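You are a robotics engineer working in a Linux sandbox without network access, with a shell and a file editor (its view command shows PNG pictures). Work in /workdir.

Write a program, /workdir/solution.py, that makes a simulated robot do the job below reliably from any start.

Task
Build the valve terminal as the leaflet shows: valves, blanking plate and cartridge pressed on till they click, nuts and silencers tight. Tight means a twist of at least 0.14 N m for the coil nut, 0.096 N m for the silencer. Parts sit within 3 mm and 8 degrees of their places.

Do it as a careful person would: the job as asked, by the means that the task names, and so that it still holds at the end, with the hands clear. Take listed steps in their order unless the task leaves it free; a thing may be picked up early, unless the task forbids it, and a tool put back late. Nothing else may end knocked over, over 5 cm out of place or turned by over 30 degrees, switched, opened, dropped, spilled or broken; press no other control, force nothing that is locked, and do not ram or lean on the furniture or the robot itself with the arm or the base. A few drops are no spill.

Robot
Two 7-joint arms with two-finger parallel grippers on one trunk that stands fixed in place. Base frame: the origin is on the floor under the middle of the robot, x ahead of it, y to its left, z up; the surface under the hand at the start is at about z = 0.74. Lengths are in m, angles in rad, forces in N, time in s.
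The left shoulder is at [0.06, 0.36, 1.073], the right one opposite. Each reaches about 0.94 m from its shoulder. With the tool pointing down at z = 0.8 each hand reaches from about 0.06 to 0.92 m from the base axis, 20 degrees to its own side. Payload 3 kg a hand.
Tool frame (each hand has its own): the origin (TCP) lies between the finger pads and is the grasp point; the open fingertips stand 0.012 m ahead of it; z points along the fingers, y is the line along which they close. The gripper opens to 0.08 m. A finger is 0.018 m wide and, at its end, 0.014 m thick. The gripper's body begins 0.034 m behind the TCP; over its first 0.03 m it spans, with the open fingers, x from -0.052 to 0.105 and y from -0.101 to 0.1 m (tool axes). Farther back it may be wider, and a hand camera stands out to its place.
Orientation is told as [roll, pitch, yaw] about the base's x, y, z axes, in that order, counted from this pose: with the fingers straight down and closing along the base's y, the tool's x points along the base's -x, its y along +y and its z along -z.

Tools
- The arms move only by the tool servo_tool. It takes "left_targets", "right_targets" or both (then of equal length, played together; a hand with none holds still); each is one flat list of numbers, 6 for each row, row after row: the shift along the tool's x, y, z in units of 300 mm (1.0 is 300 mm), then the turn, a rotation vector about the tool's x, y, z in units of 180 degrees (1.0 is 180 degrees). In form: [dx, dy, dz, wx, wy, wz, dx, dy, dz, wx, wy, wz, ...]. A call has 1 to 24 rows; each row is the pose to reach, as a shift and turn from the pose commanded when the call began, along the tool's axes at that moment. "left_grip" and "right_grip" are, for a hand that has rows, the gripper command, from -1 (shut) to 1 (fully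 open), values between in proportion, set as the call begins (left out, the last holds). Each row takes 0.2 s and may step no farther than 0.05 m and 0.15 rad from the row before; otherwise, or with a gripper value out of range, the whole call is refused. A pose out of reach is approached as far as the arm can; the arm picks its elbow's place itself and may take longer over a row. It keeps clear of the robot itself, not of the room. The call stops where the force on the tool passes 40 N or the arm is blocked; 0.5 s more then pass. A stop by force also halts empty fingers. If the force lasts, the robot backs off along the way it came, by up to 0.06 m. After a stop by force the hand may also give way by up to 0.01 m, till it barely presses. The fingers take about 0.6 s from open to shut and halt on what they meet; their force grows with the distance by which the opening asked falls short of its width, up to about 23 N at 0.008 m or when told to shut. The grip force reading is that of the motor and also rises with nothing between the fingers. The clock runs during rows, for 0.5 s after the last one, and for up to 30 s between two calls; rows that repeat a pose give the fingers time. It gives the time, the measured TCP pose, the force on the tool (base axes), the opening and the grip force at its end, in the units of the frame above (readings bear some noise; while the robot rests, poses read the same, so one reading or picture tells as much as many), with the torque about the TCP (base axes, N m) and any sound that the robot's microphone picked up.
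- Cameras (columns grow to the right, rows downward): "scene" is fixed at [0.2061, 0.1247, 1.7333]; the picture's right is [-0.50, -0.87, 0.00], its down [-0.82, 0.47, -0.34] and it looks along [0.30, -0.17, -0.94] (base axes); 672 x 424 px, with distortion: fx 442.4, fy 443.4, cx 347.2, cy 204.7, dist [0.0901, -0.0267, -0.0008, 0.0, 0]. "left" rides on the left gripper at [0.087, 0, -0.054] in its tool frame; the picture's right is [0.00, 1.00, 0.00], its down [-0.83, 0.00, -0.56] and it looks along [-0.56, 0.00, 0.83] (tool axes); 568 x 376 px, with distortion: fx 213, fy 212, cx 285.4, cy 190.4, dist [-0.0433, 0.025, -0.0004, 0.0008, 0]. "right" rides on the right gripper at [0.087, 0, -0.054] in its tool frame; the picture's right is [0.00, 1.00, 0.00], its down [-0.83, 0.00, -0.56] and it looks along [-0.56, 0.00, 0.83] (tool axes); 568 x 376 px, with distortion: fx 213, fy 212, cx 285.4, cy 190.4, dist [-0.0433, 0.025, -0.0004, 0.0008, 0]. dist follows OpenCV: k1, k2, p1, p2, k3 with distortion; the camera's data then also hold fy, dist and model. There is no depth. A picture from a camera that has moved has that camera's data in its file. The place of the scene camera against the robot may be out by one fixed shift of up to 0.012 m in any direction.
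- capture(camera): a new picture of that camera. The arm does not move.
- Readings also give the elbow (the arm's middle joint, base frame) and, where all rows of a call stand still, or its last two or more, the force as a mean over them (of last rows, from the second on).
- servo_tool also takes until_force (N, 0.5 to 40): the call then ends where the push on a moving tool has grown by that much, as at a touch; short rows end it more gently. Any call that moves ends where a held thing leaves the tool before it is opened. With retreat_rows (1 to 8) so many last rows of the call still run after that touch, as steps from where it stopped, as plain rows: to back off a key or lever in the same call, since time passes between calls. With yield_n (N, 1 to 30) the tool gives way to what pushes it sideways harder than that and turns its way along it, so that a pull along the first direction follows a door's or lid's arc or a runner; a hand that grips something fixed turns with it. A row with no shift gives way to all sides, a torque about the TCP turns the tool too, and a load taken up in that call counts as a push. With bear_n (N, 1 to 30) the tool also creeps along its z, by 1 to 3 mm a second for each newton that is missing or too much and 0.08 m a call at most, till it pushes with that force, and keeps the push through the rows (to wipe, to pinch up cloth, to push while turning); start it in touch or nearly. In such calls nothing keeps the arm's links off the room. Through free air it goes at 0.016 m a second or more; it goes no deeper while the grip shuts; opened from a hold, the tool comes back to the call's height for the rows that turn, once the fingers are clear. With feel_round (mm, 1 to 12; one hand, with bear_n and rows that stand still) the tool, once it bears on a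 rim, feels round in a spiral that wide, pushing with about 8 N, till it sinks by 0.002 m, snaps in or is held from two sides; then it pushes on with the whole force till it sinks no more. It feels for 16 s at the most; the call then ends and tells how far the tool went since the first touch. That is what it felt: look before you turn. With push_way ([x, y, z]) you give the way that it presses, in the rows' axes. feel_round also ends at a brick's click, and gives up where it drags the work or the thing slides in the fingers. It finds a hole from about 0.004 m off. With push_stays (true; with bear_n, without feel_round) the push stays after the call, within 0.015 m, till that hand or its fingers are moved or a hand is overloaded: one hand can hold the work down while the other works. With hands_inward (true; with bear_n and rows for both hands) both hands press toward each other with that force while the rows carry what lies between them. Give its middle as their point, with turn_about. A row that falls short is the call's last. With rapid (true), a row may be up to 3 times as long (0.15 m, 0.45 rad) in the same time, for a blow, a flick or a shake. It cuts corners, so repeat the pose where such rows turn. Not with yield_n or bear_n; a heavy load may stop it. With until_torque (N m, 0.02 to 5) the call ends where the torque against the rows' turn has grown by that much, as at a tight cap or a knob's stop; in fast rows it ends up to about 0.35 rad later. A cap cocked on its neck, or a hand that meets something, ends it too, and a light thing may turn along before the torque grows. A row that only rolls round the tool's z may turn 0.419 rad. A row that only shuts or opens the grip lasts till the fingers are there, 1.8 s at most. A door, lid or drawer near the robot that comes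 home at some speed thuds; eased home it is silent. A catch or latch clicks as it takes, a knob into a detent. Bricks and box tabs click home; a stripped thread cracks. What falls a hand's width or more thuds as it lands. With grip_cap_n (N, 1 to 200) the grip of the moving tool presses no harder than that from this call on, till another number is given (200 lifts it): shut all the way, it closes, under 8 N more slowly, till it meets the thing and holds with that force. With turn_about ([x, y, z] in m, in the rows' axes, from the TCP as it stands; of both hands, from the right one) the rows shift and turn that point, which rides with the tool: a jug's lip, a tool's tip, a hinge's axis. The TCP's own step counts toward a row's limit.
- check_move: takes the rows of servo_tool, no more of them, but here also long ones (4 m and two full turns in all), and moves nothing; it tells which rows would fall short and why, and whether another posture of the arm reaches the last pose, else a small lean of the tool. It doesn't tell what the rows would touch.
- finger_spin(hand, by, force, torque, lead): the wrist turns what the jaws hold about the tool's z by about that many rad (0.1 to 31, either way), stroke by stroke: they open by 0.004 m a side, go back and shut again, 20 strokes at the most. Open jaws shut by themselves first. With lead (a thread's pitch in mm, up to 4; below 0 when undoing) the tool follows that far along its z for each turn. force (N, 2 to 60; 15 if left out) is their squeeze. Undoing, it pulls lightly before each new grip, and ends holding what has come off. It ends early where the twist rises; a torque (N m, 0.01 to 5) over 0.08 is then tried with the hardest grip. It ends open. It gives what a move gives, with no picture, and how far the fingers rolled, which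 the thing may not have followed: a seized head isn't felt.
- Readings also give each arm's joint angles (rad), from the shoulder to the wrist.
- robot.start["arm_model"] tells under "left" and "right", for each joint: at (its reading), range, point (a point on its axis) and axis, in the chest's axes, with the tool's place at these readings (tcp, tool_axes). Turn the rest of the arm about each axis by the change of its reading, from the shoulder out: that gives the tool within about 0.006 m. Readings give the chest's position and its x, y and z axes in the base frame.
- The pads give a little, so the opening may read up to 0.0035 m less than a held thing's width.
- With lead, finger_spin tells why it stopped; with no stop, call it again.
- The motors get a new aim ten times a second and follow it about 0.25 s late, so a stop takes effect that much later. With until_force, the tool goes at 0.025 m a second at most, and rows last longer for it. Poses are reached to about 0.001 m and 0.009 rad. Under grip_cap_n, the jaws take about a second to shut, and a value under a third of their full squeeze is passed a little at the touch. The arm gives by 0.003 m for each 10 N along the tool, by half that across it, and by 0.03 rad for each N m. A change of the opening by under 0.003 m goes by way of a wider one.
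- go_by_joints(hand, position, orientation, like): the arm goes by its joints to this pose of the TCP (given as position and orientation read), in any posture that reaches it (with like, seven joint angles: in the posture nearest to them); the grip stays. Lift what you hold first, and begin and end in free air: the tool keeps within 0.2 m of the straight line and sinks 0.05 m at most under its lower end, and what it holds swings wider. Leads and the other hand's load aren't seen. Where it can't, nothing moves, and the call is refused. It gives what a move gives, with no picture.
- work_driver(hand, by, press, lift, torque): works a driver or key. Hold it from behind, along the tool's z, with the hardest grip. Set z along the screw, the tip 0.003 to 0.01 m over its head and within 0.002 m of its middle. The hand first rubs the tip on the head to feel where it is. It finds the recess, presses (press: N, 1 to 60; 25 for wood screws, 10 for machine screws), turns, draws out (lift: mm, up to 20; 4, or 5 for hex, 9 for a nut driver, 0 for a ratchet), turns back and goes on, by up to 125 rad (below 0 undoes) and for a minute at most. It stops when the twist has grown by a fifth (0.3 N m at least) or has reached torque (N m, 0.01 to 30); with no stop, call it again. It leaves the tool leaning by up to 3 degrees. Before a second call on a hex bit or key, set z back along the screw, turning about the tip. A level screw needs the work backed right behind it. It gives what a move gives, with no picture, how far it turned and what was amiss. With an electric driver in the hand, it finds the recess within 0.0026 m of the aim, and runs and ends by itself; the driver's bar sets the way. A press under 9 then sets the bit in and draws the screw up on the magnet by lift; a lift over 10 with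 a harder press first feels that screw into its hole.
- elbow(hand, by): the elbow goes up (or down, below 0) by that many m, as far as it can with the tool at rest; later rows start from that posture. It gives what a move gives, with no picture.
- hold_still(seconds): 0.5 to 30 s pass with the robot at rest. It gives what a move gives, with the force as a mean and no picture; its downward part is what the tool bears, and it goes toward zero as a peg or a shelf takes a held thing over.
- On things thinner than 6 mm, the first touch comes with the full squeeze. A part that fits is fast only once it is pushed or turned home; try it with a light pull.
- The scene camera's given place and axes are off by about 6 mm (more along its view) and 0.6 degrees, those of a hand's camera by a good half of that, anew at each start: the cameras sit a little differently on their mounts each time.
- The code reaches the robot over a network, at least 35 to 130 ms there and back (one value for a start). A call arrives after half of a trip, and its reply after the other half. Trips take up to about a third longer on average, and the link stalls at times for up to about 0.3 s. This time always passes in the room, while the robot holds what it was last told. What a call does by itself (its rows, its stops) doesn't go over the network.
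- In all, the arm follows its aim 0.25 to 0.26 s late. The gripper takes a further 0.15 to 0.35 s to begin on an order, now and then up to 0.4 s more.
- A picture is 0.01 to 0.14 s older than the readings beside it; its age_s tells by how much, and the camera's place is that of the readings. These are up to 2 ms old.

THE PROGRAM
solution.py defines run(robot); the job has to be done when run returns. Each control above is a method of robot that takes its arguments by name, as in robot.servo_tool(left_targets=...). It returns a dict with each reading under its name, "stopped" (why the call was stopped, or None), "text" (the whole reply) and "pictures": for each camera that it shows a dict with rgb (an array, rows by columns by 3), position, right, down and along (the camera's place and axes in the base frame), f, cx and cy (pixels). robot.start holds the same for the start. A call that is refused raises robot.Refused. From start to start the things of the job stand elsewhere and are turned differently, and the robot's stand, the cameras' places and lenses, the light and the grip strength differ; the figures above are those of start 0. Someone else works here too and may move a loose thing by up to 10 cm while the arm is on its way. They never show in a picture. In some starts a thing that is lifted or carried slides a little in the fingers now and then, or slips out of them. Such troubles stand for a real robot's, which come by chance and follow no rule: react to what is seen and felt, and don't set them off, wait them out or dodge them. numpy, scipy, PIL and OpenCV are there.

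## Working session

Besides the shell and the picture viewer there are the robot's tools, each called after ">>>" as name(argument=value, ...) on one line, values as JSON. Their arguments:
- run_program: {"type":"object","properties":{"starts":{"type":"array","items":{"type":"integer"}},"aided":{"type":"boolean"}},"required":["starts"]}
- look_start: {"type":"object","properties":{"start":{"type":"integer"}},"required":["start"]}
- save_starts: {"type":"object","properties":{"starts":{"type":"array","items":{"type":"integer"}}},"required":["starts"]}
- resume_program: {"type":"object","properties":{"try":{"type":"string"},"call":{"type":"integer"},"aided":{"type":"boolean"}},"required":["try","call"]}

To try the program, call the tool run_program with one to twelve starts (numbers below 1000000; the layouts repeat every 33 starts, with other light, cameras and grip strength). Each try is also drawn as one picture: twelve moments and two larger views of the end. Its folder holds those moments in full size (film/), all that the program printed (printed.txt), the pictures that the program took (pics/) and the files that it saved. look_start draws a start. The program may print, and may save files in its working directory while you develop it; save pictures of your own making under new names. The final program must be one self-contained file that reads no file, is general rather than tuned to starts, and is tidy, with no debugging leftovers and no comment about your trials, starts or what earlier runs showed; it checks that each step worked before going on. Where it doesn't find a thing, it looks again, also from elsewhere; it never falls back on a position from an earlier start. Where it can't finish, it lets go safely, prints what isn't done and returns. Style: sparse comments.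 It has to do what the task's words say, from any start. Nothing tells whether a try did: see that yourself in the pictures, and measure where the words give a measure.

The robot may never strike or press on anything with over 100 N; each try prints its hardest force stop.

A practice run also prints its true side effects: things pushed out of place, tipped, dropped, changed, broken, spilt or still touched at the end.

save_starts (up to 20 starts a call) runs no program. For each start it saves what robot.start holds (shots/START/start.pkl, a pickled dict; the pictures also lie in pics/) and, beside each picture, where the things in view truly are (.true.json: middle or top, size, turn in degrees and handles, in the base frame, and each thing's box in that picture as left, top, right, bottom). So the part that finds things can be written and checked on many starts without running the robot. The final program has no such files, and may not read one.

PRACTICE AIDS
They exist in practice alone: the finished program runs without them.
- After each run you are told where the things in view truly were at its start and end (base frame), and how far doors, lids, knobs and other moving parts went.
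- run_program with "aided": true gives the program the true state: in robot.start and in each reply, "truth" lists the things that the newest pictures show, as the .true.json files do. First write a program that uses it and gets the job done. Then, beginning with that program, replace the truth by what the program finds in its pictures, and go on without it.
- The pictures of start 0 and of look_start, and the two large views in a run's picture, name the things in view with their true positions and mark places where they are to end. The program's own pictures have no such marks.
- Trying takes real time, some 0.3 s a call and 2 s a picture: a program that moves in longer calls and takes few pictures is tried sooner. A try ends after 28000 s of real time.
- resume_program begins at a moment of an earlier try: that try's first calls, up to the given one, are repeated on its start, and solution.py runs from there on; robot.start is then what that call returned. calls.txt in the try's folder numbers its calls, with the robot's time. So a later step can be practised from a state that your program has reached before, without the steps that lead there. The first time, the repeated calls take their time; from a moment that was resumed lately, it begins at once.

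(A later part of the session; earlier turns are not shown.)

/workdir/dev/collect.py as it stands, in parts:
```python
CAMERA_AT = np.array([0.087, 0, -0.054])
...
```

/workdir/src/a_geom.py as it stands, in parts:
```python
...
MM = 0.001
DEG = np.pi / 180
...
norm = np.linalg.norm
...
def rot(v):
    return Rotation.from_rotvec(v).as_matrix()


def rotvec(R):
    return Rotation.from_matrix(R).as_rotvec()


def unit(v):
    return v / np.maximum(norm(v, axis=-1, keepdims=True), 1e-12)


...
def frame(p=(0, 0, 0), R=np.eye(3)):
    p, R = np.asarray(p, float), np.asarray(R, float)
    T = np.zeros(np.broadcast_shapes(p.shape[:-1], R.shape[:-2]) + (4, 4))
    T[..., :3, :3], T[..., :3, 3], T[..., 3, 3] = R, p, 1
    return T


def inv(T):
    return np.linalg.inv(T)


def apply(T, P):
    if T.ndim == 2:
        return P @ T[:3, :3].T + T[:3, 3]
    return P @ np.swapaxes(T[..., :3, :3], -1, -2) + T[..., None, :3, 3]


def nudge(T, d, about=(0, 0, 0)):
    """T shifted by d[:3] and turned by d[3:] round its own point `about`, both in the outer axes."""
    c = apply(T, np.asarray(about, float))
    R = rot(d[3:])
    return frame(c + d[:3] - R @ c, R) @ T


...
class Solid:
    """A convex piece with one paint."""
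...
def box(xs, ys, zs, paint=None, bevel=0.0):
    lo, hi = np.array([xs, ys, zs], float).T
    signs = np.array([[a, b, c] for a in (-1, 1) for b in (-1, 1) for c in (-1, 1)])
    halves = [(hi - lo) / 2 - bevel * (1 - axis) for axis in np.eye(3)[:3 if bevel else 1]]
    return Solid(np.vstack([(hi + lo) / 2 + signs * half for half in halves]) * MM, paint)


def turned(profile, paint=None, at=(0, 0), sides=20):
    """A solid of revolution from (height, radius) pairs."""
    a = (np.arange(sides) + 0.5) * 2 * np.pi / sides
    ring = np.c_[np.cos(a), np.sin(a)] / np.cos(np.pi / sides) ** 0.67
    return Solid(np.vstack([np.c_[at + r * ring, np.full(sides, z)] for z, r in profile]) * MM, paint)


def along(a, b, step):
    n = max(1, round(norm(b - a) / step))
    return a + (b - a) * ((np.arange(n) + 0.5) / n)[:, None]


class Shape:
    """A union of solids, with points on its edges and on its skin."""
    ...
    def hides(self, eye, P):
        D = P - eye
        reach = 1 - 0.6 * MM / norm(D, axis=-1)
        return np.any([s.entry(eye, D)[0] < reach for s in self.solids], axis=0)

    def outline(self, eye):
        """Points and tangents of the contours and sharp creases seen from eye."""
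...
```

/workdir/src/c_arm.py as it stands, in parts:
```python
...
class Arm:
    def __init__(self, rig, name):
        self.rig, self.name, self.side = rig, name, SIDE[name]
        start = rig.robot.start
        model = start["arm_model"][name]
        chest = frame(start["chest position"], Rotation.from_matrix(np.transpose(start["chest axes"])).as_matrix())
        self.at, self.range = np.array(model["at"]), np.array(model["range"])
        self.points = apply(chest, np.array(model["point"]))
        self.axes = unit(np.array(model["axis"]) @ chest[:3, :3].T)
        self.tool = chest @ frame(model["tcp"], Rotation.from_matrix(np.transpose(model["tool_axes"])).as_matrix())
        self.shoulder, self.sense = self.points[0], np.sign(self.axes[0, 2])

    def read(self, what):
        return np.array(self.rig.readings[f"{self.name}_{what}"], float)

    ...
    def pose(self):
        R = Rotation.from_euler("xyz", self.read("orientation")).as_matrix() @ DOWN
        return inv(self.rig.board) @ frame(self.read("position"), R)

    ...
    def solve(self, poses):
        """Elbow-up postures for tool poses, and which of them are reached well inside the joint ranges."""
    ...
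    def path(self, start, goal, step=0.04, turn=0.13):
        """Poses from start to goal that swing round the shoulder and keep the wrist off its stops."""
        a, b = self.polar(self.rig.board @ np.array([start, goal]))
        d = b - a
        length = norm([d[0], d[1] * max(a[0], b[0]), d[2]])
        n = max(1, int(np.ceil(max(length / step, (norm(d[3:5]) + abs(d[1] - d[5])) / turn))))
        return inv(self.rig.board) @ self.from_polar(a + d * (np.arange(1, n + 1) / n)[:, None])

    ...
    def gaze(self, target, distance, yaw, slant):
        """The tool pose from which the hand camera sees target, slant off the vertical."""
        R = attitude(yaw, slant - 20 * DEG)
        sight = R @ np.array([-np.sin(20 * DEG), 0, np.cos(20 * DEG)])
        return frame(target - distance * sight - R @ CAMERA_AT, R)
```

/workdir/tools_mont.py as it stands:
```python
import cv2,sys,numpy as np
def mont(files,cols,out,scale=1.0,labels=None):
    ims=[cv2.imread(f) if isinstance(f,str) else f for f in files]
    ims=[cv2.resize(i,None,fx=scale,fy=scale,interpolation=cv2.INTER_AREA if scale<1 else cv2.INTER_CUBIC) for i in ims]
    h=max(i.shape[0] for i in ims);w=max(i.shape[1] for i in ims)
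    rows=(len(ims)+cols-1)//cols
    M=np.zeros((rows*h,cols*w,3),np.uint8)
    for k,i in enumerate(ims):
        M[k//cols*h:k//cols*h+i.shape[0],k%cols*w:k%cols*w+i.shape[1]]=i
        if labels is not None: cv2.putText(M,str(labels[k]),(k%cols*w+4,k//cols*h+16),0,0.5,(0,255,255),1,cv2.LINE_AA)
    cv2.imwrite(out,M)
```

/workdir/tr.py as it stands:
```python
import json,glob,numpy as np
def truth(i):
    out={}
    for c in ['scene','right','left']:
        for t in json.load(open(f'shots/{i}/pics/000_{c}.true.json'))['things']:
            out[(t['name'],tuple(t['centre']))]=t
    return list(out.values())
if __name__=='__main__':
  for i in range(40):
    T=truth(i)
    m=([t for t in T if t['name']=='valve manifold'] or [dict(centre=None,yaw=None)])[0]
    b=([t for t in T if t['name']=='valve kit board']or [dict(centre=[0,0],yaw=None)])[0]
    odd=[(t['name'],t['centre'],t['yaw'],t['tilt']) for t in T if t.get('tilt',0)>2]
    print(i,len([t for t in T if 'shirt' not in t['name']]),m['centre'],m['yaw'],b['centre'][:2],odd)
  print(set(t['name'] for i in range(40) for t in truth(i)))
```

View /workdir/tmp/m.png

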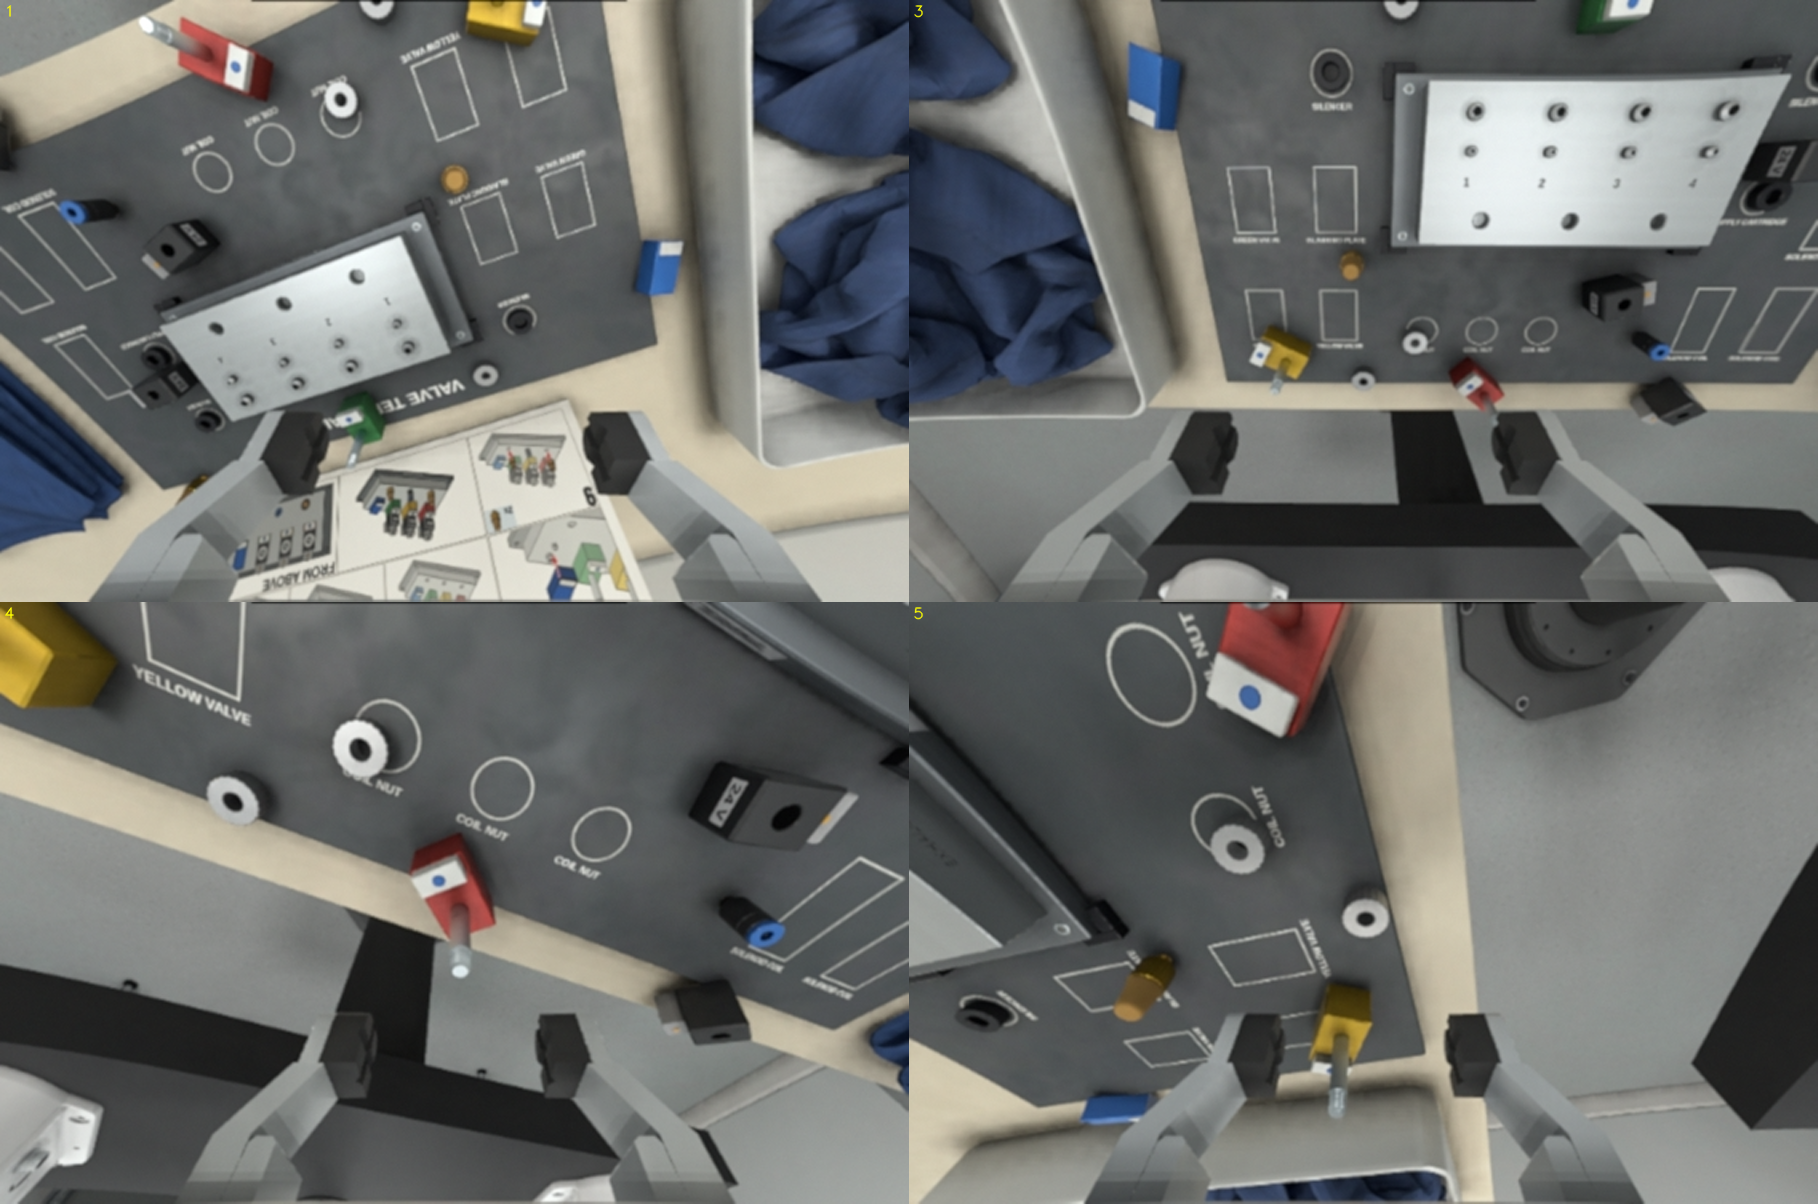

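View /workdir/start0/pics/000_scene.png

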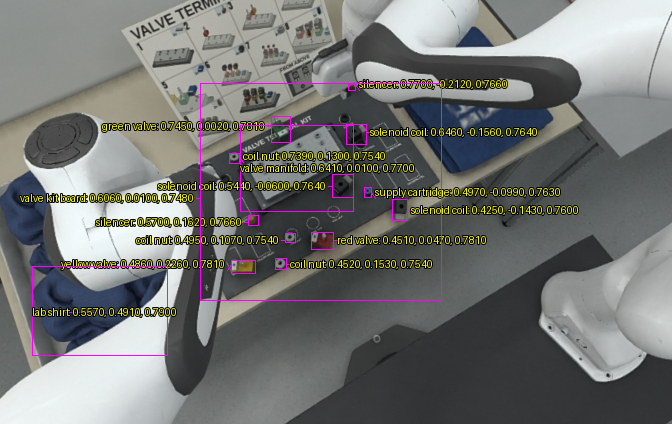

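```bash
cd /workdir && python - <<'EOF'
import pickle,numpy as np
from tr import truth
man=pickle.load(open('dev/man.pkl','rb'))
for i in range(33):
    T=truth(i)+(truth(i+33) if i+33<40 else []);M=np.array(man[i][:2])
    def rel(n): 
        t=[t for t in T if t['name']==n]
        return [(*np.round((np.array(x['centre'][:2])-M)*1000).astype(int).tolist(),int(x['yaw'])) for x in t[:1]]
    r=[min(np.hypot(M[0]+dx-0.06,M[1]+dy-s*0.36) for s in (1,-1)) for dx,dy in ((.028,.075),(.028,.025),(.028,-.025),(.022,-.075),(-.033,0))]
    P=np.array([np.array(t['centre'][:2])-M for t in T if 'tilt' in t and max(t['size'])<0.08])*1000
    print(i,M.round(3),'basket',rel('wash basket'),'fold',rel('folded lab shirt'),'leaf',rel('valve kit leaflet'),'r',np.round(r,2),'x',P[:,0].min().round(),P[:,0].max().round(),'y',P[:,1].min().round(),P[:,1].max().round())
EOF
```

```text
0 [0.641 0.01 ] basket [] fold [] leaf [] r [0.67 0.69 0.7  0.67 0.65] x -216.0 129.0 y -222.0 287.0
1 [0.741 0.01 ] basket [] fold [(-36, -454, -89)] leaf [] r [0.76 0.78 0.79 0.76 0.74] x -211.0 7.0 y -250.0 297.0
2 [ 0.541 -0.09 ] basket [(30, 475, 90)] fold [] leaf [] r [0.61 0.59 0.56 0.54 0.52] x -211.0 124.0 y -199.0 267.0
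3 [ 0.691 -0.04 ] basket [(30, 475, 90)] fold [] leaf [] r [0.73 0.74 0.72 0.7  0.68] x -232.0 102.0 y -229.0 274.0
4 [ 0.491 -0.04 ] basket [] fold [(-36, -454, -89)] leaf [(266, 14, -90)] r [0.56 0.57 0.55 0.52 0.51] x -226.0 126.0 y -244.0 270.0
5 [ 0.741 -0.09 ] basket [] fold [(-36, -454, -89)] leaf [] r [0.79 0.77 0.75 0.73 0.7 ] x -214.0 114.0 y -237.0 293.0
6 [0.691 0.01 ] basket [] fold [(-36, -454, -89)] leaf [] r [0.71 0.73 0.74 0.72 0.69] x -209.0 118.0 y -217.0 299.0
7 [ 0.591 -0.09 ] basket [] fold [] leaf [] r [0.66 0.63 0.61 0.59 0.57] x -244.0 114.0 y -228.0 220.0
8 [0.791 0.01 ] basket [] fold [(-36, -454, -89)] leaf [] r [0.81 0.83 0.83 0.81 0.78] x -222.0 114.0 y -229.0 293.0
9 [0.741 0.01 ] basket [] fold [] leaf [] r [0.76 0.78 0.79 0.76 0.74] x -219.0 102.0 y -232.0 295.0
10 [0.641 0.06 ] basket [] fold [(-36, -454, -89)] leaf [] r [0.65 0.67 0.69 0.69 0.62] x -225.0 96.0 y -238.0 267.0
11 [ 0.691 -0.14 ] basket [] fold [] leaf [] r [0.72 0.7  0.69 0.67 0.64] x -229.0 117.0 y -215.0 260.0
12 [0.641 0.01 ] basket [(30, 475, 90)] fold [] leaf [] r [0.67 0.69 0.7  0.67 0.65] x -223.0 115.0 y -242.0 298.0
13 [0.641 0.01 ] basket [] fold [(-36, -454, -89)] leaf [] r [0.67 0.69 0.7  0.67 0.65] x -224.0 126.0 y -221.0 291.0
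14 [0.691 0.06 ] basket [] fold [] leaf [] r [0.7  0.71 0.73 0.74 0.67] x -219.0 116.0 y -232.0 303.0
15 [ 0.591 -0.09 ] basket [] fold [(-36, -454, -89)] leaf [] r [0.66 0.63 0.61 0.59 0.57] x -227.0 108.0 y -232.0 299.0
16 [ 0.641 -0.14 ] basket [] fold [(-36, -454, -89)] leaf [] r [0.68 0.66 0.64 0.62 0.59] x -223.0 117.0 y -244.0 241.0
17 [ 0.591 -0.09 ] basket [] fold [(-36, -454, -89)] leaf [] r [0.66 0.63 0.61 0.59 0.57] x -221.0 117.0 y -236.0 247.0
18 [ 0.691 -0.09 ] basket [(30, 475, 90)] fold [] leaf [] r [0.74 0.72 0.7  0.68 0.66] x -227.0 82.0 y -231.0 250.0
19 [ 0.741 -0.14 ] basket [] fold [] leaf [] r [0.77 0.75 0.74 0.72 0.68] x -228.0 120.0 y -241.0 241.0
20 [ 0.691 -0.09 ] basket [] fold [(-36, -454, -89)] leaf [] r [0.74 0.72 0.7  0.68 0.66] x -215.0 104.0 y -176.0 260.0
21 [0.741 0.01 ] basket [] fold [(-36, -454, -89)] leaf [] r [0.76 0.78 0.79 0.76 0.74] x -227.0 121.0 y -211.0 265.0
22 [ 0.641 -0.09 ] basket [(30, 475, 90)] fold [] leaf [] r [0.7  0.68 0.66 0.63 0.61] x -223.0 87.0 y -217.0 293.0
23 [ 0.641 -0.04 ] basket [] fold [] leaf [] r [0.69 0.7  0.68 0.65 0.63] x -218.0 112.0 y -224.0 261.0
24 [ 0.691 -0.09 ] basket [] fold [(-36, -454, -89)] leaf [] r [0.74 0.72 0.7  0.68 0.66] x -223.0 111.0 y -213.0 258.0
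25 [0.691 0.01 ] basket [] fold [] leaf [] r [0.71 0.73 0.74 0.72 0.69] x -191.0 92.0 y -235.0 258.0
26 [ 0.691 -0.04 ] basket [] fold [] leaf [] r [0.73 0.74 0.72 0.7  0.68] x -224.0 99.0 y -233.0 303.0
27 [ 0.591 -0.09 ] basket [] fold [] leaf [] r [0.66 0.63 0.61 0.59 0.57] x -221.0 68.0 y -236.0 270.0
28 [0.641 0.01 ] basket [] fold [] leaf [] r [0.67 0.69 0.7  0.67 0.65] x -229.0 100.0 y -189.0 253.0
29 [ 0.591 -0.04 ] basket [(30, 475, 90)] fold [] leaf [] r [0.65 0.66 0.63 0.6  0.59] x -227.0 114.0 y -233.0 288.0
30 [0.741 0.01 ] basket [(30, 475, 90)] fold [] leaf [] r [0.76 0.78 0.79 0.76 0.74] x -248.0 107.0 y -224.0 275.0
31 [0.691 0.01 ] basket [] fold [(-36, -454, -89)] leaf [] r [0.71 0.73 0.74 0.72 0.69] x -215.0 109.0 y -221.0 218.0
32 [ 0.591 -0.14 ] basket [] fold [] leaf [] r [0.63 0.61 0.59 0.57 0.54] x -225.0 116.0 y -226.0 294.0
```

```bash
cd /workdir && cat > src/d_camera.py <<'EOF'


# ---------------------------------------------------------------- pictures

def hand_solids(opening):
    """Convex pieces of the hand, in its tool frame."""
    solids = [box((-24, 24), (-101, 101), (-70, -34)), box((-32, 32), (-103, 103), (-106, -48)),
              box((-52, -24), (-18, 18), (-82, -44)), box((24, 106), (-24, 24), (-76, -34)),
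              turned([(-100, 52), (-250, 52)], sides=10)]
    for side in (-1, 1):
        rows = [(x * half, side * (opening / 2 / MM + y), z) for x in (-1, 1)
                for half, thickness, z in ((9, 14, 12), (9, 15, -6), (10.5, 26, -34)) for y in (0, thickness)]
        solids.append(Solid(np.array(rows) * MM))
    return solids


class View:
    """An undistorted picture with the camera's pose in the board frame."""

    def __init__(self, picture, name, opening=None):
        self.name = name
        self.K = np.array([[picture["f"], 0, picture["cx"]], [0, picture["fy"], picture["cy"]], [0, 0, 1.0]])
        self.size = picture["rgb"].shape[1::-1]
        maps = cv2.initUndistortRectifyMap(self.K, np.array(picture["dist"], float), None, self.K, self.size, 5)
        self.rgb = cv2.remap(picture["rgb"], *maps, cv2.INTER_LANCZOS4, borderMode=cv2.BORDER_REPLICATE)
        axes = Rotation.from_matrix(np.transpose([picture[k] for k in ("right", "down", "along")]))
        self.given = self.pose = frame(picture["position"], axes.as_matrix())
        self.clear = np.zeros(self.rgb.shape[:2], np.uint8)
        self.clear[4:-4, 4:-4] = 1
        if opening is not None:
            for finger in hand_solids(opening)[-2:]:
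                self.cover(self.clear, apply(self.pose @ inv(CAMERA), finger.corners), 0, 0.006)

    @property
    def eye(self):
        return self.pose[:3, 3]

    @property
    def matrix(self):
        return self.K @ inv(self.pose)[:3]

    def project(self, P):
        M = self.matrix
        q = P @ M[:, :3].T + M[:, 3]
        return np.clip(q[..., :2] / np.maximum(q[..., 2:], 1e-3), -3000, 3000)

    def rays(self, uv):
        return np.concatenate([uv, np.ones_like(uv[..., :1])], -1) @ (self.pose[:3, :3] @ inv(self.K)).T

    def cover(self, image, corners, value, margin=0.0):
        """Paints the outline of a convex body, widened by margin, into image."""
        hull = cv2.convexHull(np.round(self.project(corners) * 8).astype(np.int32))
        cv2.fillConvexPoly(image, hull, value, shift=3)
        if margin:
            width = 2 * margin * self.K[0, 0] / norm(corners.mean(0) - self.eye)
            cv2.polylines(image, [hull], True, value, max(1, round(width)), shift=3)

    def sees(self, P):
        return lookup(self.clear, self.project(P)) > 0

    def edges(self, P, tangents, ridge, reach):
        """For model points, the nearby image edge (or bright line): its normal, offset and weight."""
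        uv = self.project(P)
        t = unit(self.project(P + tangents * 0.2 * MM) - uv)
        n = t[:, ::-1] * [1, -1]
        s = np.arange(-np.ceil(reach) - 2, np.ceil(reach) + 2.1, 0.5)
        grid = (uv[:, None] + s[:, None] * n[:, None]).astype(np.float32)
        image = np.sqrt(self.rgb.astype(np.float32) + 4) * 20
        cut = sum(cv2.remap(image, grid + np.float32(k * t[:, None]), None, cv2.INTER_CUBIC) for k in (-1, 0, 1)) / 3
        line = (2 * cut[:, 3:-3] - cut[:, :-6] - cut[:, 6:] - np.abs(cut[:, :-6] - cut[:, 6:]) / 2).mean(-1) / 2
        step = norm(cut[:, 5:-1] + cut[:, 4:-2] - cut[:, 2:-4] - cut[:, 1:-5], axis=-1) / 3.5
        g, s = np.where(np.reshape(ridge, (-1, 1)), line, step), s[4:-4]
        a, b, c = g[:, :-2], g[:, 1:-1], g[:, 2:]
        merit = np.where((b >= a) & (b > c) & (b > 0), np.sqrt(np.abs(b)) * np.exp(-0.5 * (s / reach) ** 2), 0)
        i, k = np.arange(len(P)), merit.argmax(1)
        a, b, c = a[i, k], b[i, k], c[i, k]
        offset = s[k] + 0.25 * (a - c) / np.minimum(a - 2 * b + c, -1e-6)
        return n, np.sum(n * uv, 1) + offset, (merit[i, k] > 0) * b ** 2 / (b ** 2 + 25)


def lookup(image, uv):
    """The nearest pixels of an image; the border continues outward."""
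    u = np.clip(uv[..., 0] + 0.5, 0, image.shape[1] - 1).astype(np.intp)
    v = np.clip(uv[..., 1] + 0.5, 0, image.shape[0] - 1).astype(np.intp)
    return image[v, u]


def align(views, outline, start, prior, reaches, about=(0, 0, 0)):
    """Fits a pose to image edges. prior is the information on a nudge of start.

    Returns the pose, the information the edges gave, and the share of the outline that was found."""
    d, centre = np.zeros(6), apply(start, np.asarray(about, float))
    T, information, found = start, np.zeros((6, 6)), 0.0
    for reach in reaches:
        rows = []
        for view in views:
            P, tangents, ridge = outline(apply(inv(T), view.eye))
            P, tangents = apply(T, P), tangents @ T[:3, :3].T
            seen = view.sees(P)
            if seen.any():
                P, M = P[seen], view.matrix
                n, offset, weight = view.edges(P, tangents[seen], ridge[seen], reach)
                now = np.sum(n * view.project(P), 1)
                slope = (n @ M[:2, :3] - now[:, None] * M[2, :3]) / (P @ M[2, :3] + M[2, 3])[:, None]
                rows.append(np.c_[slope, np.cross(P - centre - d[:3], slope), now - offset, weight])
        if not rows:
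            break
        rows, step = np.vstack(rows), np.zeros(6)
        J, miss, weight = rows[:, :6], rows[:, 6], rows[:, 7]
        for k in range(6):
            w = weight / (1 + ((miss + J @ step) / (reach / min(k + 1, 3))) ** 2) ** 1.5
            information = J.T @ (J * w[:, None])
            step = -np.linalg.solve(information + prior, J.T @ (w * miss) + prior @ d)
        d, found = d + step, w.mean()
        T = nudge(start, d, about)
    return T, information, found


def spread(shift, turn):
    """The information of independent errors in shift and turn."""
    return np.diag(np.r_[np.broadcast_to(shift, 3), np.broadcast_to(turn, 3)] ** -2.0)


def difference(A, B, about=(0, 0, 0)):
    """The nudge that takes B to A."""
    about = np.reshape(about, (1, 3))
    turn = rotvec(A[..., :3, :3] @ np.swapaxes(B[..., :3, :3], -1, -2))
    return np.concatenate([(apply(A, about) - apply(B, about))[..., 0, :], turn], -1)
EOF
cat > src/b_kit.py <<'EOF'


# ---------------------------------------------------------------- the kit, in mm from the manifold's middle

CAMERA = frame([0.087, 0, -0.054], np.transpose([Y, unit(np.array([-0.83, 0, -0.56])), unit(np.array([-0.56, 0, 0.83]))]))
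TABLE_Z = 0.74
BOARD_X, BOARD_Y, BOARD_THICKNESS = (-200, 130), (-280, 280), 8
TOP = 38
STATIONS = (75, 25, -25, -75)
PORTS = ((-33, 62), (-33, 0), (-33, -62))
SOCKETS = ((60, 165), (60, -165), (-20, -165))
PRINTED_BOXES = [(x, y, 25) for x in (-25, -125) for y in (165, 230)] + [(-30, -230, 33), (-130, -165, 33), (-130, -230, 33)]
PRINTED_RINGS = ((-140, 90), (-140, 35), (-140, -20))

MANIFOLD = Shape([box((-50, 50), (-104, 104), (8, TOP)), box((-58, 58), (-122, 122), (0, 8))], 5 * MM)


def loop(corners, step):
    corners = np.array(corners, float) * MM
    return [(p, unit(b - a)) for a, b in zip(corners, np.roll(corners, -1, 0)) for p in along(a, b, step * MM)]


def rectangle(xs, ys, z, step):
    return loop([(xs[0], ys[0], z), (xs[1], ys[0], z), (xs[1], ys[1], z), (xs[0], ys[1], z)], step)


def circle(x, y, z, radius):
    return [(np.array([x + radius * np.cos(a), y + radius * np.sin(a), z]) * MM, np.array([-np.sin(a), np.cos(a), 0]))
            for a in np.arange(14) * 2 * np.pi / 14]


PRINT = np.array(sum([rectangle((x - half, x + half), (y - 16, y + 16), 0, 6) for x, y, half in PRINTED_BOXES]
                     + [circle(x, y, 0, 14) for x, y in PRINTED_RINGS], []))
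RIMS = np.array(sum([circle(x, y, TOP, 6) for x, y in PORTS], rectangle((-50, 50), (-104, 104), TOP, 4)))


def board_outline(eye):
    P, tangents = np.concatenate([PRINT, RIMS]).transpose(1, 0, 2)
    seen = ~MANIFOLD.hides(eye, P)
    return P[seen], tangents[seen], (np.arange(len(P)) < len(PRINT))[seen]
EOF
cat > src/e_board.py <<'EOF'


# ---------------------------------------------------------------- finding the board

def find_board(views):
    """The rough pose of the board: a bright manifold on a dark board on a bright table."""
    cell = 5 * MM
    xs, ys = np.arange(0.05, 1.25, cell), np.arange(-0.8, 0.8, cell)
    layers = []
    for z in (BOARD_THICKNESS, BOARD_THICKNESS + TOP):
        P = np.stack(np.broadcast_arrays(xs[:, None], ys, TABLE_Z + z * MM), -1)
        layer = np.zeros(P.shape[:2], np.float32)
        for view in views:
            light = np.log(cv2.blur(view.rgb, (3, 3)).mean(-1) + 8.0)
            seen, light = view.sees(P), lookup(light, view.project(P))
            if seen.any():
                layer += seen * np.tanh(3 * (light - np.percentile(light[seen], [15, 90]).mean()))
        layers.append(layer)
    offsets = np.arange(-76, 77) * cell / MM
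    best = (-np.inf,)
    for yaw in np.arange(-45, 46, 1.5) * DEG:
        x = np.cos(yaw) * offsets[:, None] + np.sin(yaw) * offsets
        y = np.cos(yaw) * offsets - np.sin(yaw) * offsets[:, None]
        outside = np.maximum.reduce([BOARD_X[0] - x, x - BOARD_X[1], BOARD_Y[0] - y, y - BOARD_Y[1]])
        inside = np.maximum(np.abs(x) - 50, np.abs(y) - 104)
        low = 1.0 * ((outside > 0) & (outside < 25)) - 1.0 * ((outside < 0) & (outside > -25)) - 0.2 * ((outside < -25) & (inside > 25))
        high = 1.5 * (inside < 0) - 1.5 * ((inside > 0) & (inside < 25))
        score = sum(cv2.filter2D(layer, -1, np.float32(k), borderType=cv2.BORDER_CONSTANT) for layer, k in zip(layers, (low, high)))
        i, j = np.unravel_index(score.argmax(), score.shape)
        best = max(best, (score[i, j], xs[i], ys[j], yaw))
    return frame([best[1], best[2], TABLE_Z + BOARD_THICKNESS * MM], rot(best[3] * Z))


class Calibration:
    """Learns the board's pose and how the hand cameras sit, from the board's lines in every picture."""

    JITTER = spread(0.4 * MM, 0.0012)

    def __init__(self, board):
        self.guess, self.state, self.sightings = board, np.zeros(18), []
        self.prior = np.diag(np.r_[[0.02, 0.02, 0.003, 0.002, 0.002, 0.05], ([0.004] * 3 + [0.008] * 3) * 2] ** -2.0)
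        self.doubt = inv(self.prior)

    def board(self, state=None):
        return nudge(self.guess, (self.state if state is None else state)[:6])

    def expected(self, name, given, state):
        mount = state[6:12] if name == "left" else state[12:]
        return inv(self.board(state)) @ given @ frame(mount[:3], rot(mount[3:]))

    def slopes(self, name, given):
        poses = np.array([self.expected(name, given, self.state + 1e-5 * e) for e in np.eye(18)])
        return difference(poses, self.expected(name, given, self.state)).T / 1e-5

    def add(self, view):
        """Places the view; False if the board's lines were not found in it."""
        view.pose = self.expected(view.name, view.given, self.state)
        J = self.slopes(view.name, view.given)
        doubt = J @ self.doubt @ J.T + inv(self.JITTER)
        wide = np.trace(doubt[:3, :3]) > (2.5 * MM) ** 2
        starts = [frame([x, y, 0]) for x in (0, -0.008, 0.008) for y in (0, -0.008, 0.008)] if wide else [np.eye(4)]
        fits = [align([view], board_outline, start, inv(doubt) / 9, (6, 4, 3, 2, 1.5)[0 if wide else 2:], view.eye) for start in starts]
        T, information, found = max(fits, key=lambda fit: fit[2])
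        view.found = found
        if found < 0.3:
            return False
        view.measured, view.information = inv(T) @ view.pose, information
        weight = information @ inv(np.eye(6) + inv(self.JITTER) @ information)
        self.sightings.append([view.name, view.given, view.measured, weight, J])
        for _ in range(2):
            H, g = self.prior.copy(), self.prior @ self.state
            for name, given, measured, weight, J in self.sightings:
                miss = difference(self.expected(name, given, self.state), measured)
                weight = weight / (1 + miss @ weight @ miss / 25)
                H, g = H + J.T @ weight @ J, g + J.T @ weight @ miss
            self.doubt = inv(H)
            self.state = self.state - self.doubt @ g
        return True

    def place(self, view):
        """Sets the view's pose from the arm's readings and the lines seen in it."""
        view.pose = self.expected(view.name, view.given, self.state)
        if view.measured is not None:
            pull = view.information @ difference(view.measured, view.pose)
            view.pose = nudge(view.pose, np.linalg.solve(view.information + self.JITTER, pull))
EOF
sed -i 's/        self.name = name\n//' src/d_camera.py
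python - <<'EOF'
import re
s=open('/workdir/src/d_camera.py').read()
s=s.replace("        self.name = name\n","        self.name, self.measured, self.information = name, None, None\n")
open('/workdir/src/d_camera.py','w').write(s)
s=open('/workdir/src/c_arm.py').read()
s=s.replace("R @ CAMERA_AT","R @ CAMERA[:3, 3]")
open('/workdir/src/c_arm.py','w').write(s)
EOF
cat > dev/load.py <<'EOF'
import glob,pickle,time,sys
sys.path.insert(0,'/workdir')
from tools_mont import mont
exec(compile(''.join(open(f).read() for f in sorted(glob.glob('/workdir/src/*.py'))),'/workdir/tmp/all.py','exec'))
open('/workdir/tmp/all.py','w').write(''.join(open(f).read() for f in sorted(glob.glob('/workdir/src/*.py'))))
np.set_printoptions(precision=3,suppress=True,linewidth=200)
man=pickle.load(open('/workdir/dev/man.pkl','rb'))
def start_views(st): return [View(st['pictures'][n],n,None if n=='scene' else 0.08) for n in st['pictures']]
EOF
cat > dev/t_board.py <<'EOF'
exec(open('dev/load.py').read())
for i in range(40):
    st=pickle.load(open(f'shots/{i}/start.pkl','rb'));t=time.time()
    V=start_views(st);B=find_board(V)
    c=Calibration(B);ok=[c.add(v) for v in V if v.name!='scene']
    print(i,(B[:2,3]-man[i%33][:2])*1000,round(rotvec(B[:3,:3])[2]/DEG,1),ok,[round(v.found,2) for v in V if v.name!='scene'],(c.board()[:3,3]-[*man[i%33][:2],0.748])*1000,'%.2f'%(time.time()-t))
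EOF
python dev/t_board.py
```

```text
0 [4. 0.] 1.5 [True, True] [np.float64(0.79), np.float64(0.64)] [ 0.965 -0.488 -1.762] 2.25
1 [-1.  0.] -1.5 [True, True] [np.float64(0.72), np.float64(0.64)] [ 1.087 -3.926 -1.379] 2.36
2 [4. 5.] 1.5 [True, True] [np.float64(0.74), np.float64(0.7)] [-1.111 -2.006 -1.16 ] 1.76
3 [-1.  0.] 1.5 [True, True] [np.float64(0.74), np.float64(0.65)] [ 0.26  -0.939 -2.858] 1.99
4 [-1.  0.] 1.5 [True, True] [np.float64(0.71), np.float64(0.81)] [-1.404  1.032  1.708] 1.93
5 [-1.  5.] 1.5 [True, True] [np.float64(0.67), np.float64(0.69)] [-0.595 -0.157  1.   ] 2.04
6 [ 4. -5.] -1.5 [True, True] [np.float64(0.68), np.float64(0.74)] [-0.674 -0.58   0.372] 2.04
7 [-1. -5.] -1.5 [True, True] [np.float64(0.67), np.float64(0.74)] [ 0.845 -2.332 -0.957] 1.82
8 [-1.  0.] 1.5 [True, True] [np.float64(0.6), np.float64(0.71)] [ 0.036  1.508 -0.994] 1.91
9 [-1.  5.] 1.5 [True, True] [np.float64(0.53), np.float64(0.74)] [-1.929 -4.299 -1.261] 2.01
10 [ 4. -5.] 1.5 [True, True] [np.float64(0.75), np.float64(0.73)] [ 0.403 -0.137  0.185] 2.11
11 [-1.  0.] 1.5 [True, True] [np.float64(0.59), np.float64(0.77)] [-1.925 -0.047  0.296] 2.03
12 [-1.  5.] -1.5 [True, True] [np.float64(0.71), np.float64(0.77)] [ 2.797 -0.82  -2.158] 2.29
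13 [4. 5.] 1.5 [True, True] [np.float64(0.74), np.float64(0.75)] [ 5.113  1.004 -1.81 ] 1.89
14 [-1.  0.] -1.5 [True, True] [np.float64(0.62), np.float64(0.58)] [-3.794 -1.08  -0.693] 1.82
15 [-1.  0.] 1.5 [True, True] [np.float64(0.5), np.float64(0.76)] [-1.81   0.633  0.157] 1.93
16 [-1.  0.] 1.5 [True, True] [np.float64(0.67), np.float64(0.6)] [-1.81  -0.777 -0.643] 1.92
17 [4. 0.] 1.5 [True, True] [np.float64(0.61), np.float64(0.72)] [-1.398 -0.519  0.55 ] 1.39
18 [4. 5.] 1.5 [True, True] [np.float64(0.68), np.float64(0.78)] [-2.801 -1.495  1.67 ] 1.82
19 [-6.  5.] 1.5 [True, True] [np.float64(0.57), np.float64(0.6)] [ 1.77   3.709 -2.214] 1.88
20 [-6.  0.] -1.5 [True, True] [np.float64(0.73), np.float64(0.7)] [ 0.178 -3.159 -0.307] 1.85
21 [-6.  0.] 1.5 [True, True] [np.float64(0.67), np.float64(0.58)] [-2.636  0.163  0.484] 1.85
22 [-1.  0.] -1.5 [True, True] [np.float64(0.71), np.float64(0.73)] [-3.041 -1.477  0.653] 1.93
23 [-1.  0.] -1.5 [True, True] [np.float64(0.8), np.float64(0.76)] [-0.259 -1.653 -1.227] 1.55
24 [-6. -5.] -1.5 [True, True] [np.float64(0.58), np.float64(0.51)] [-3.211 -0.627 -1.675] 1.91
25 [-6.  0.] -1.5 [True, True] [np.float64(0.76), np.float64(0.65)] [ 1.121  2.854 -4.269] 2.04
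26 [-1.  0.] 1.5 [True, True] [np.float64(0.74), np.float64(0.63)] [-1.008 -0.128  1.401] 1.90
27 [-1. -5.] 1.5 [True, True] [np.float64(0.69), np.float64(0.83)] [ 1.961 -0.723 -2.124] 1.98
28 [-6.  0.] -1.5 [True, True] [np.float64(0.8), np.float64(0.7)] [-1.449 -0.954 -2.663] 2.04
29 [-6. 10.] -1.5 [True, True] [np.float64(0.79), np.float64(0.69)] [-3.301 -1.072  1.422] 1.88
30 [-6. -5.] 1.5 [True, True] [np.float64(0.72), np.float64(0.6)] [ 1.764 -2.027 -3.668] 2.20
31 [-6.  0.] -1.5 [True, True] [np.float64(0.69), np.float64(0.7)] [-3.863  1.34  -0.173] 1.81
32 [-1.  5.] 1.5 [True, True] [np.float64(0.76), np.float64(0.77)] [ 0.061  4.246 -0.537] 1.81
33 [4. 0.] 1.5 [True, True] [np.float64(0.83), np.float64(0.75)] [ 4.481  0.164 -3.444] 1.89
34 [-1.  0.] -1.5 [True, True] [np.float64(0.65), np.float64(0.52)] [ 0.444 -1.936 -1.285] 1.91
35 [ 9. -5.] 1.5 [True, True] [np.float64(0.88), np.float64(0.63)] [-3.071  1.028  1.573] 1.64
36 [-6.  0.] 1.5 [True, True] [np.float64(0.75), np.float64(0.78)] [-2.153 -0.361 -1.316] 1.88
37 [4. 0.] -1.5 [True, True] [np.float64(0.77), np.float64(0.89)] [-0.603  1.43  -1.197] 1.79
38 [-1.  0.] -1.5 [True, True] [np.float64(0.65), np.float64(0.55)] [-4.792 -2.286  0.148] 2.11
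39 [-6. -5.] -1.5 [True, True] [np.float64(0.72), np.float64(0.7)] [-2.645 -0.147 -1.202] 1.86
```

```bash
cd /workdir && cat >> dev/load.py <<'EOF'
def calibrated(i,upto=None):
    d=pickle.load(open(f'/workdir/data/{i}.pkl','rb'))
    V0=start_views(d['start']);c=Calibration(find_board(V0));V0=[v for v in V0 if v.name!='scene']
    V=[View(l['pic'],l['cam'],l['width']) for l in d['log'][:upto]]
    for v in V0+V: c.add(v)
    for v in V0+V: c.place(v)
    return d,c,V,V0
def draw(v,P,img,col=(0,255,0),sc=1,off=(0,0)):
    for u in (v.project(P)-off+0.5)*sc-0.5: cv2.circle(img,tuple(np.round(u*8).astype(int).tolist()),6,col,-1,cv2.LINE_AA,3)
EOF
cat > dev/t_cal.py <<'EOF'
exec(open('dev/load.py').read())
ALL=np.concatenate([PRINT,RIMS]);acc=[[] for _ in ALL]
for i in (0,1,3,4,5,6,7,8,19):
    t=time.time();d,c,V,V0=calibrated(i)
    print(i,'board err',(c.board()[:3,3]-[*d['M'][:2],0.748])*1000,rotvec(c.board()[:3,:3])*1000,'mounts',(c.state[6:]*1000).round(1),'%.1f'%(time.time()-t))
    print('  found',np.array([v.found for v in V]).round(2).tolist())
    E=np.array([difference(v.pose,c.expected(v.name,v.given,c.state)) for v in V]);print('  rms',E.std(0)*1000,'sd',np.sqrt(np.diag(c.doubt))[:12]*1000)
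    for v in V:
        P,T=ALL[:,0],ALL[:,1];k=np.where(v.sees(P)&~MANIFOLD.hides(v.eye,P))[0]
        if not len(k): continue
        n,e,w=v.edges(P[k],T[k],k<len(PRINT),2.0)
        o=np.cross(T[k],Z);s=np.sum(n*(v.project(P[k]+o*MM)-v.project(P[k])),1)
        r=(e-np.sum(n*v.project(P[k]),1))/s
        for a,b,ww,ss in zip(k,r,w,s):
            if ww>0.7 and abs(ss)>0.6: acc[a].append(b)
m=np.array([np.median(a) if a else np.nan for a in acc])
key=None;out=[]
for j,(p,t) in enumerate(ALL):
    if j and (np.abs(t-ALL[j-1,1]).max()>0.9 or norm(p-ALL[j-1,0])>0.012): 
        print((ALL[out[0],0]*1000).round(),ALL[out[0],1].round(1),len(out),'%.2f'%np.nanmean(m[out]), m[out].round(1) if len(out)==14 else '');out=[]
    out.append(j)
print((ALL[out[0],0]*1000).round(),ALL[out[0],1].round(1),len(out),'%.2f'%np.nanmean(m[out]))
EOF
python dev/t_cal.py
```

```text
0 board err [-0.265  0.165 -0.742] [0.083 0.735 0.763] mounts [ 0.7 -1.5 -0.6  2.   1.4 -1.1 -0.6  1.6 -4.3  0.9 -0.2 -1.2] 4.4
  found [0.75, 0.7, 0.54, 0.73, 0.57, 0.52, 0.47, 0.47, 0.48, 0.6, 0.58, 0.67, 0.64, 0.82, 0.77, 0.72, 0.75, 0.63, 0.62, 0.61, 0.65, 0.68, 0.62, 0.69, 0.99]
  rms [0.185 0.21  0.146 0.486 0.346 0.638] sd [0.11  0.113 0.737 0.415 0.562 0.57  0.171 0.468 0.614 0.702 0.634 0.655]
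1 board err [ 0.026 -0.235 -0.626] [ 0.146  0.432 -1.189] mounts [ 2.   0.7  0.3 -2.5 -2.4 -4.8  5.3 -1.9 -3.2 -1.  -4.5 -3.8] 4.5
  found [0.78, 0.72, 0.58, 0.74, 0.68, 0.53, 0.59, 0.52, 0.52, 0.66, 0.6, 0.52, 0.76, 0.74, 0.66, 0.72, 0.43, 0.65, 0.59, 0.47, 0.64, 0.59, 0.69, 0.52, 0.65]
  rms [0.14  0.232 0.162 0.531 0.218 0.51 ] sd [0.105 0.117 0.738 0.41  0.559 0.522 0.179 0.474 0.616 0.72  0.642 0.661]
3 board err [ 0.438 -0.575 -0.627] [-1.157 -1.027 -2.225] mounts [ 0.5  2.3  0.5  4.   0.   5.   0.2  0.9 -7.8 -8.6  6.6 -1. ] 4.3
  found [0.75, 0.72, 0.6, 0.73, 0.52, 0.59, 0.57, 0.6, 0.59, 0.66, 0.86, 0.73, 0.71, 0.58, 0.74, 0.66, 0.62, 0.46, 0.59, 0.5, 0.61, 0.57, 0.7]
  rms [0.213 0.197 0.182 0.454 0.389 0.386] sd [0.109 0.117 0.705 0.448 0.593 0.589 0.185 0.468 0.582 0.796 0.705 0.712]
4 board err [ 0.086  0.039 -0.299] [-0.949  1.535  0.17 ] mounts [ 0.7 -2.7  0.6 -3.3  1.3  1.4 -3.1  1.8  7.9  2.5 -0.2  2. ] 2.8
  found [0.74, 0.74, 0.61, 0.69, 0.63, 0.59, 0.62, 0.63, 0.93, 0.72, 0.7, 0.59, 0.67, 0.49, 0.53, 0.33, 0.54, 0.41, 0.61]
  rms [0.204 0.198 0.173 0.466 0.341 0.403] sd [0.122 0.133 0.647 0.475 0.616 0.662 0.208 0.449 0.532 0.858 0.755 0.765]
5 board err [-0.651 -0.429 -0.781] [-0.98   2.785 -0.205] mounts [ 3.9 -3.9  5.5 -2.2  1.1 -4.3 -4.1  0.4  1.1  5.1 -0.6  3.9] 4.1
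  found [0.82, 0.74, 0.68, 0.76, 0.56, 0.58, 0.6, 0.73, 0.57, 0.67, 0.89, 0.83, 0.77, 0.72, 0.67, 0.74, 0.6, 0.53, 0.51, 0.56, 0.53, 0.48]
  rms [0.187 0.371 0.167 0.649 0.264 0.532] sd [0.122 0.121 0.698 0.441 0.595 0.618 0.175 0.482 0.567 0.822 0.688 0.704]
6 board err [-0.276  0.172 -0.117] [0.271 1.534 1.148] mounts [ 4.7  1.2  4.9  1.8  2.1  1.4 -3.  -2.3 -0.4  1.6  3.2 -4. ] 4.4
  found [0.77, 0.71, 0.64, 0.65, 0.52, 0.74, 0.6, 0.62, 0.59, 0.57, 0.65, 0.49, 0.65, 0.62, 0.71, 0.68, 0.6, 0.73, 0.51, 0.47, 0.57, 0.62, 0.6, 0.64, 0.69]
  rms [0.19  0.285 0.135 0.537 0.314 0.513] sd [0.11  0.113 0.74  0.418 0.521 0.534 0.167 0.471 0.609 0.644 0.605 0.604]
7 board err [-0.062 -0.076 -0.833] [ 1.206  0.98  -1.315] mounts [ 2.5 -2.6  6.   0.1  5.6 -2.3  0.8  2.  -7.8  0.4  5.1  5.1] 4.1
  found [0.82, 0.72, 0.67, 0.74, 0.57, 0.55, 0.63, 0.64, 0.74, 0.73, 0.6, 0.73, 0.6, 0.67, 0.68, 0.38, 0.46, 0.56, 0.52, 0.65, 0.42, 0.52, 0.68]
  rms [0.253 0.204 0.224 0.573 0.323 0.634] sd [0.117 0.12  0.739 0.405 0.556 0.644 0.207 0.485 0.62  0.803 0.712 0.739]
8 board err [-0.264 -0.043 -0.658] [-0.105  1.137 -0.655] mounts [-1.8 -0.8 -0.5  1.1  1.  -1.9 -1.2 -0.8  0.2 -6.5 -3.5 -0.9] 2.6
  found [0.79, 0.73, 0.64, 0.69, 0.63, 0.69, 0.59, 0.58, 0.54, 0.73, 0.66, 0.53, 0.68, 0.52, 0.7, 0.53, 0.57, 0.6, 0.6, 0.66]
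  rms [0.208 0.19  0.153 0.398 0.351 0.532] sd [0.119 0.131 0.706 0.475 0.656 0.616 0.203 0.461 0.6   0.887 0.725 0.744]
19 board err [ 0.249  0.577 -0.203] [ 0.875 -0.108  0.015] mounts [-3.4 -1.3 -3.1 -3.8 -4.4  1.5 -2.4 -0.7 -4.7 -1.7 -4.4 -3.6] 2.8
  found [0.78, 0.67, 0.59, 0.69, 0.52, 0.59, 0.57, 0.57, 0.65, 0.67, 0.7, 0.55, 0.71, 0.48, 0.43, 0.46, 0.67, 0.49, 0.6, 0.52, 0.59, 0.6, 0.65]
  rms [0.149 0.21  0.138 0.323 0.263 0.34 ] sd [0.116 0.133 0.749 0.419 0.624 0.636 0.216 0.505 0.623 0.803 0.681 0.72 ]
[-47. 149.   0.] [1. 0. 0.] 8 -0.33 
[  0. 152.   0.] [0. 1. 0.] 5 -0.15 
[ -3. 181.   0.] [-1.  0.  0.] 8 -0.28 
[-50. 178.   0.] [ 0. -1.  0.] 5 -0.48 
[-47. 214.   0.] [1. 0. 0.] 8 -0.42 
[  0. 217.   0.] [0. 1. 0.] 5 -0.14 
[ -3. 246.   0.] [-1.  0.  0.] 8 -0.14 
[-50. 243.   0.] [ 0. -1.  0.] 5 -0.45 
[-147.  149.    0.] [1. 0. 0.] 8 -0.34 
[-100.  152.    0.] [0. 1. 0.] 5 -0.23 
[-103.  181.    0.] [-1.  0.  0.] 8 -0.27 
[-150.  178.    0.] [ 0. -1.  0.] 5 -0.14 
[-147.  214.    0.] [1. 0. 0.] 8 -0.42 
[-100.  217.    0.] [0. 1. 0.] 5 -0.20 
[-103.  246.    0.] [-1.  0.  0.] 8 -0.12 
[-150.  243.    0.] [ 0. -1.  0.] 5 -0.12 
[ -60. -246.    0.] [1. 0. 0.] 11 -0.23 
[   3. -243.    0.] [0. 1. 0.] 5 -0.17 
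[   0. -214.    0.] [-1.  0.  0.] 11 -0.40 
[ -63. -217.    0.] [ 0. -1.  0.] 5 -0.30 
[-160. -181.    0.] [1. 0. 0.] 11 -0.30 
[ -97. -178.    0.] [0. 1. 0.] 5 -0.22 
[-100. -149.    0.] [-1.  0.  0.] 11 -0.30 
[-163. -152.    0.] [ 0. -1.  0.] 5 -0.31 
[-160. -246.    0.] [1. 0. 0.] 11 -0.18 
[ -97. -243.    0.] [0. 1. 0.] 5 -0.23 
[-100. -214.    0.] [-1.  0.  0.] 11 -0.37 
[-163. -217.    0.] [ 0. -1.  0.] 5 -0.22 
[-126.   90.    0.] [-0.  1.  0.] 14 -0.29 [-0.3 -0.3 -0.2 -0.2 -0.2 -0.3 -0.4 -0.4 -0.4 -0.3 -0.2 -0.2 -0.3 -0.3]
[-126.   35.    0.] [-0.  1.  0.] 14 -0.29 [-0.3 -0.3 -0.2 -0.2 -0.2 -0.4 -0.5 -0.4 -0.4 -0.3 -0.2 -0.2 -0.2 -0.3]
[-126.  -20.    0.] [-0.  1.  0.] 14 -0.29 [-0.3 -0.3 -0.2 -0.2 -0.2 -0.4 -0.4 -0.4 -0.4 -0.4 -0.3 -0.3 -0.2 -0.2]
[ -48. -104.   38.] [1. 0. 0.] 25 -0.02 
[  50. -102.   38.] [0. 1. 0.] 52 0.05 
[ 48. 104.  38.] [-1.  0.  0.] 25 -0.05 
[-50. 102.  38.] [ 0. -1.  0.] 52 0.08 
[-27.  62.  38.] [-0.  1.  0.] 14 -0.66 [-1.  -0.7 -0.9 -0.7 -0.5 -0.5 -0.6 -0.7 -0.6 -0.7 -0.5 -0.5 -0.5 -0.8]
[-27.   0.  38.] [-0.  1.  0.] 14 -0.57 [-1.1 -0.8 -0.4 -0.3 -0.4 -0.5 -0.6 -0.7 -0.6 -0.5 -0.4 -0.4 -0.5 -0.8]
[-27. -62.  38.] [-0.  1.  0.] 14 -0.61
```

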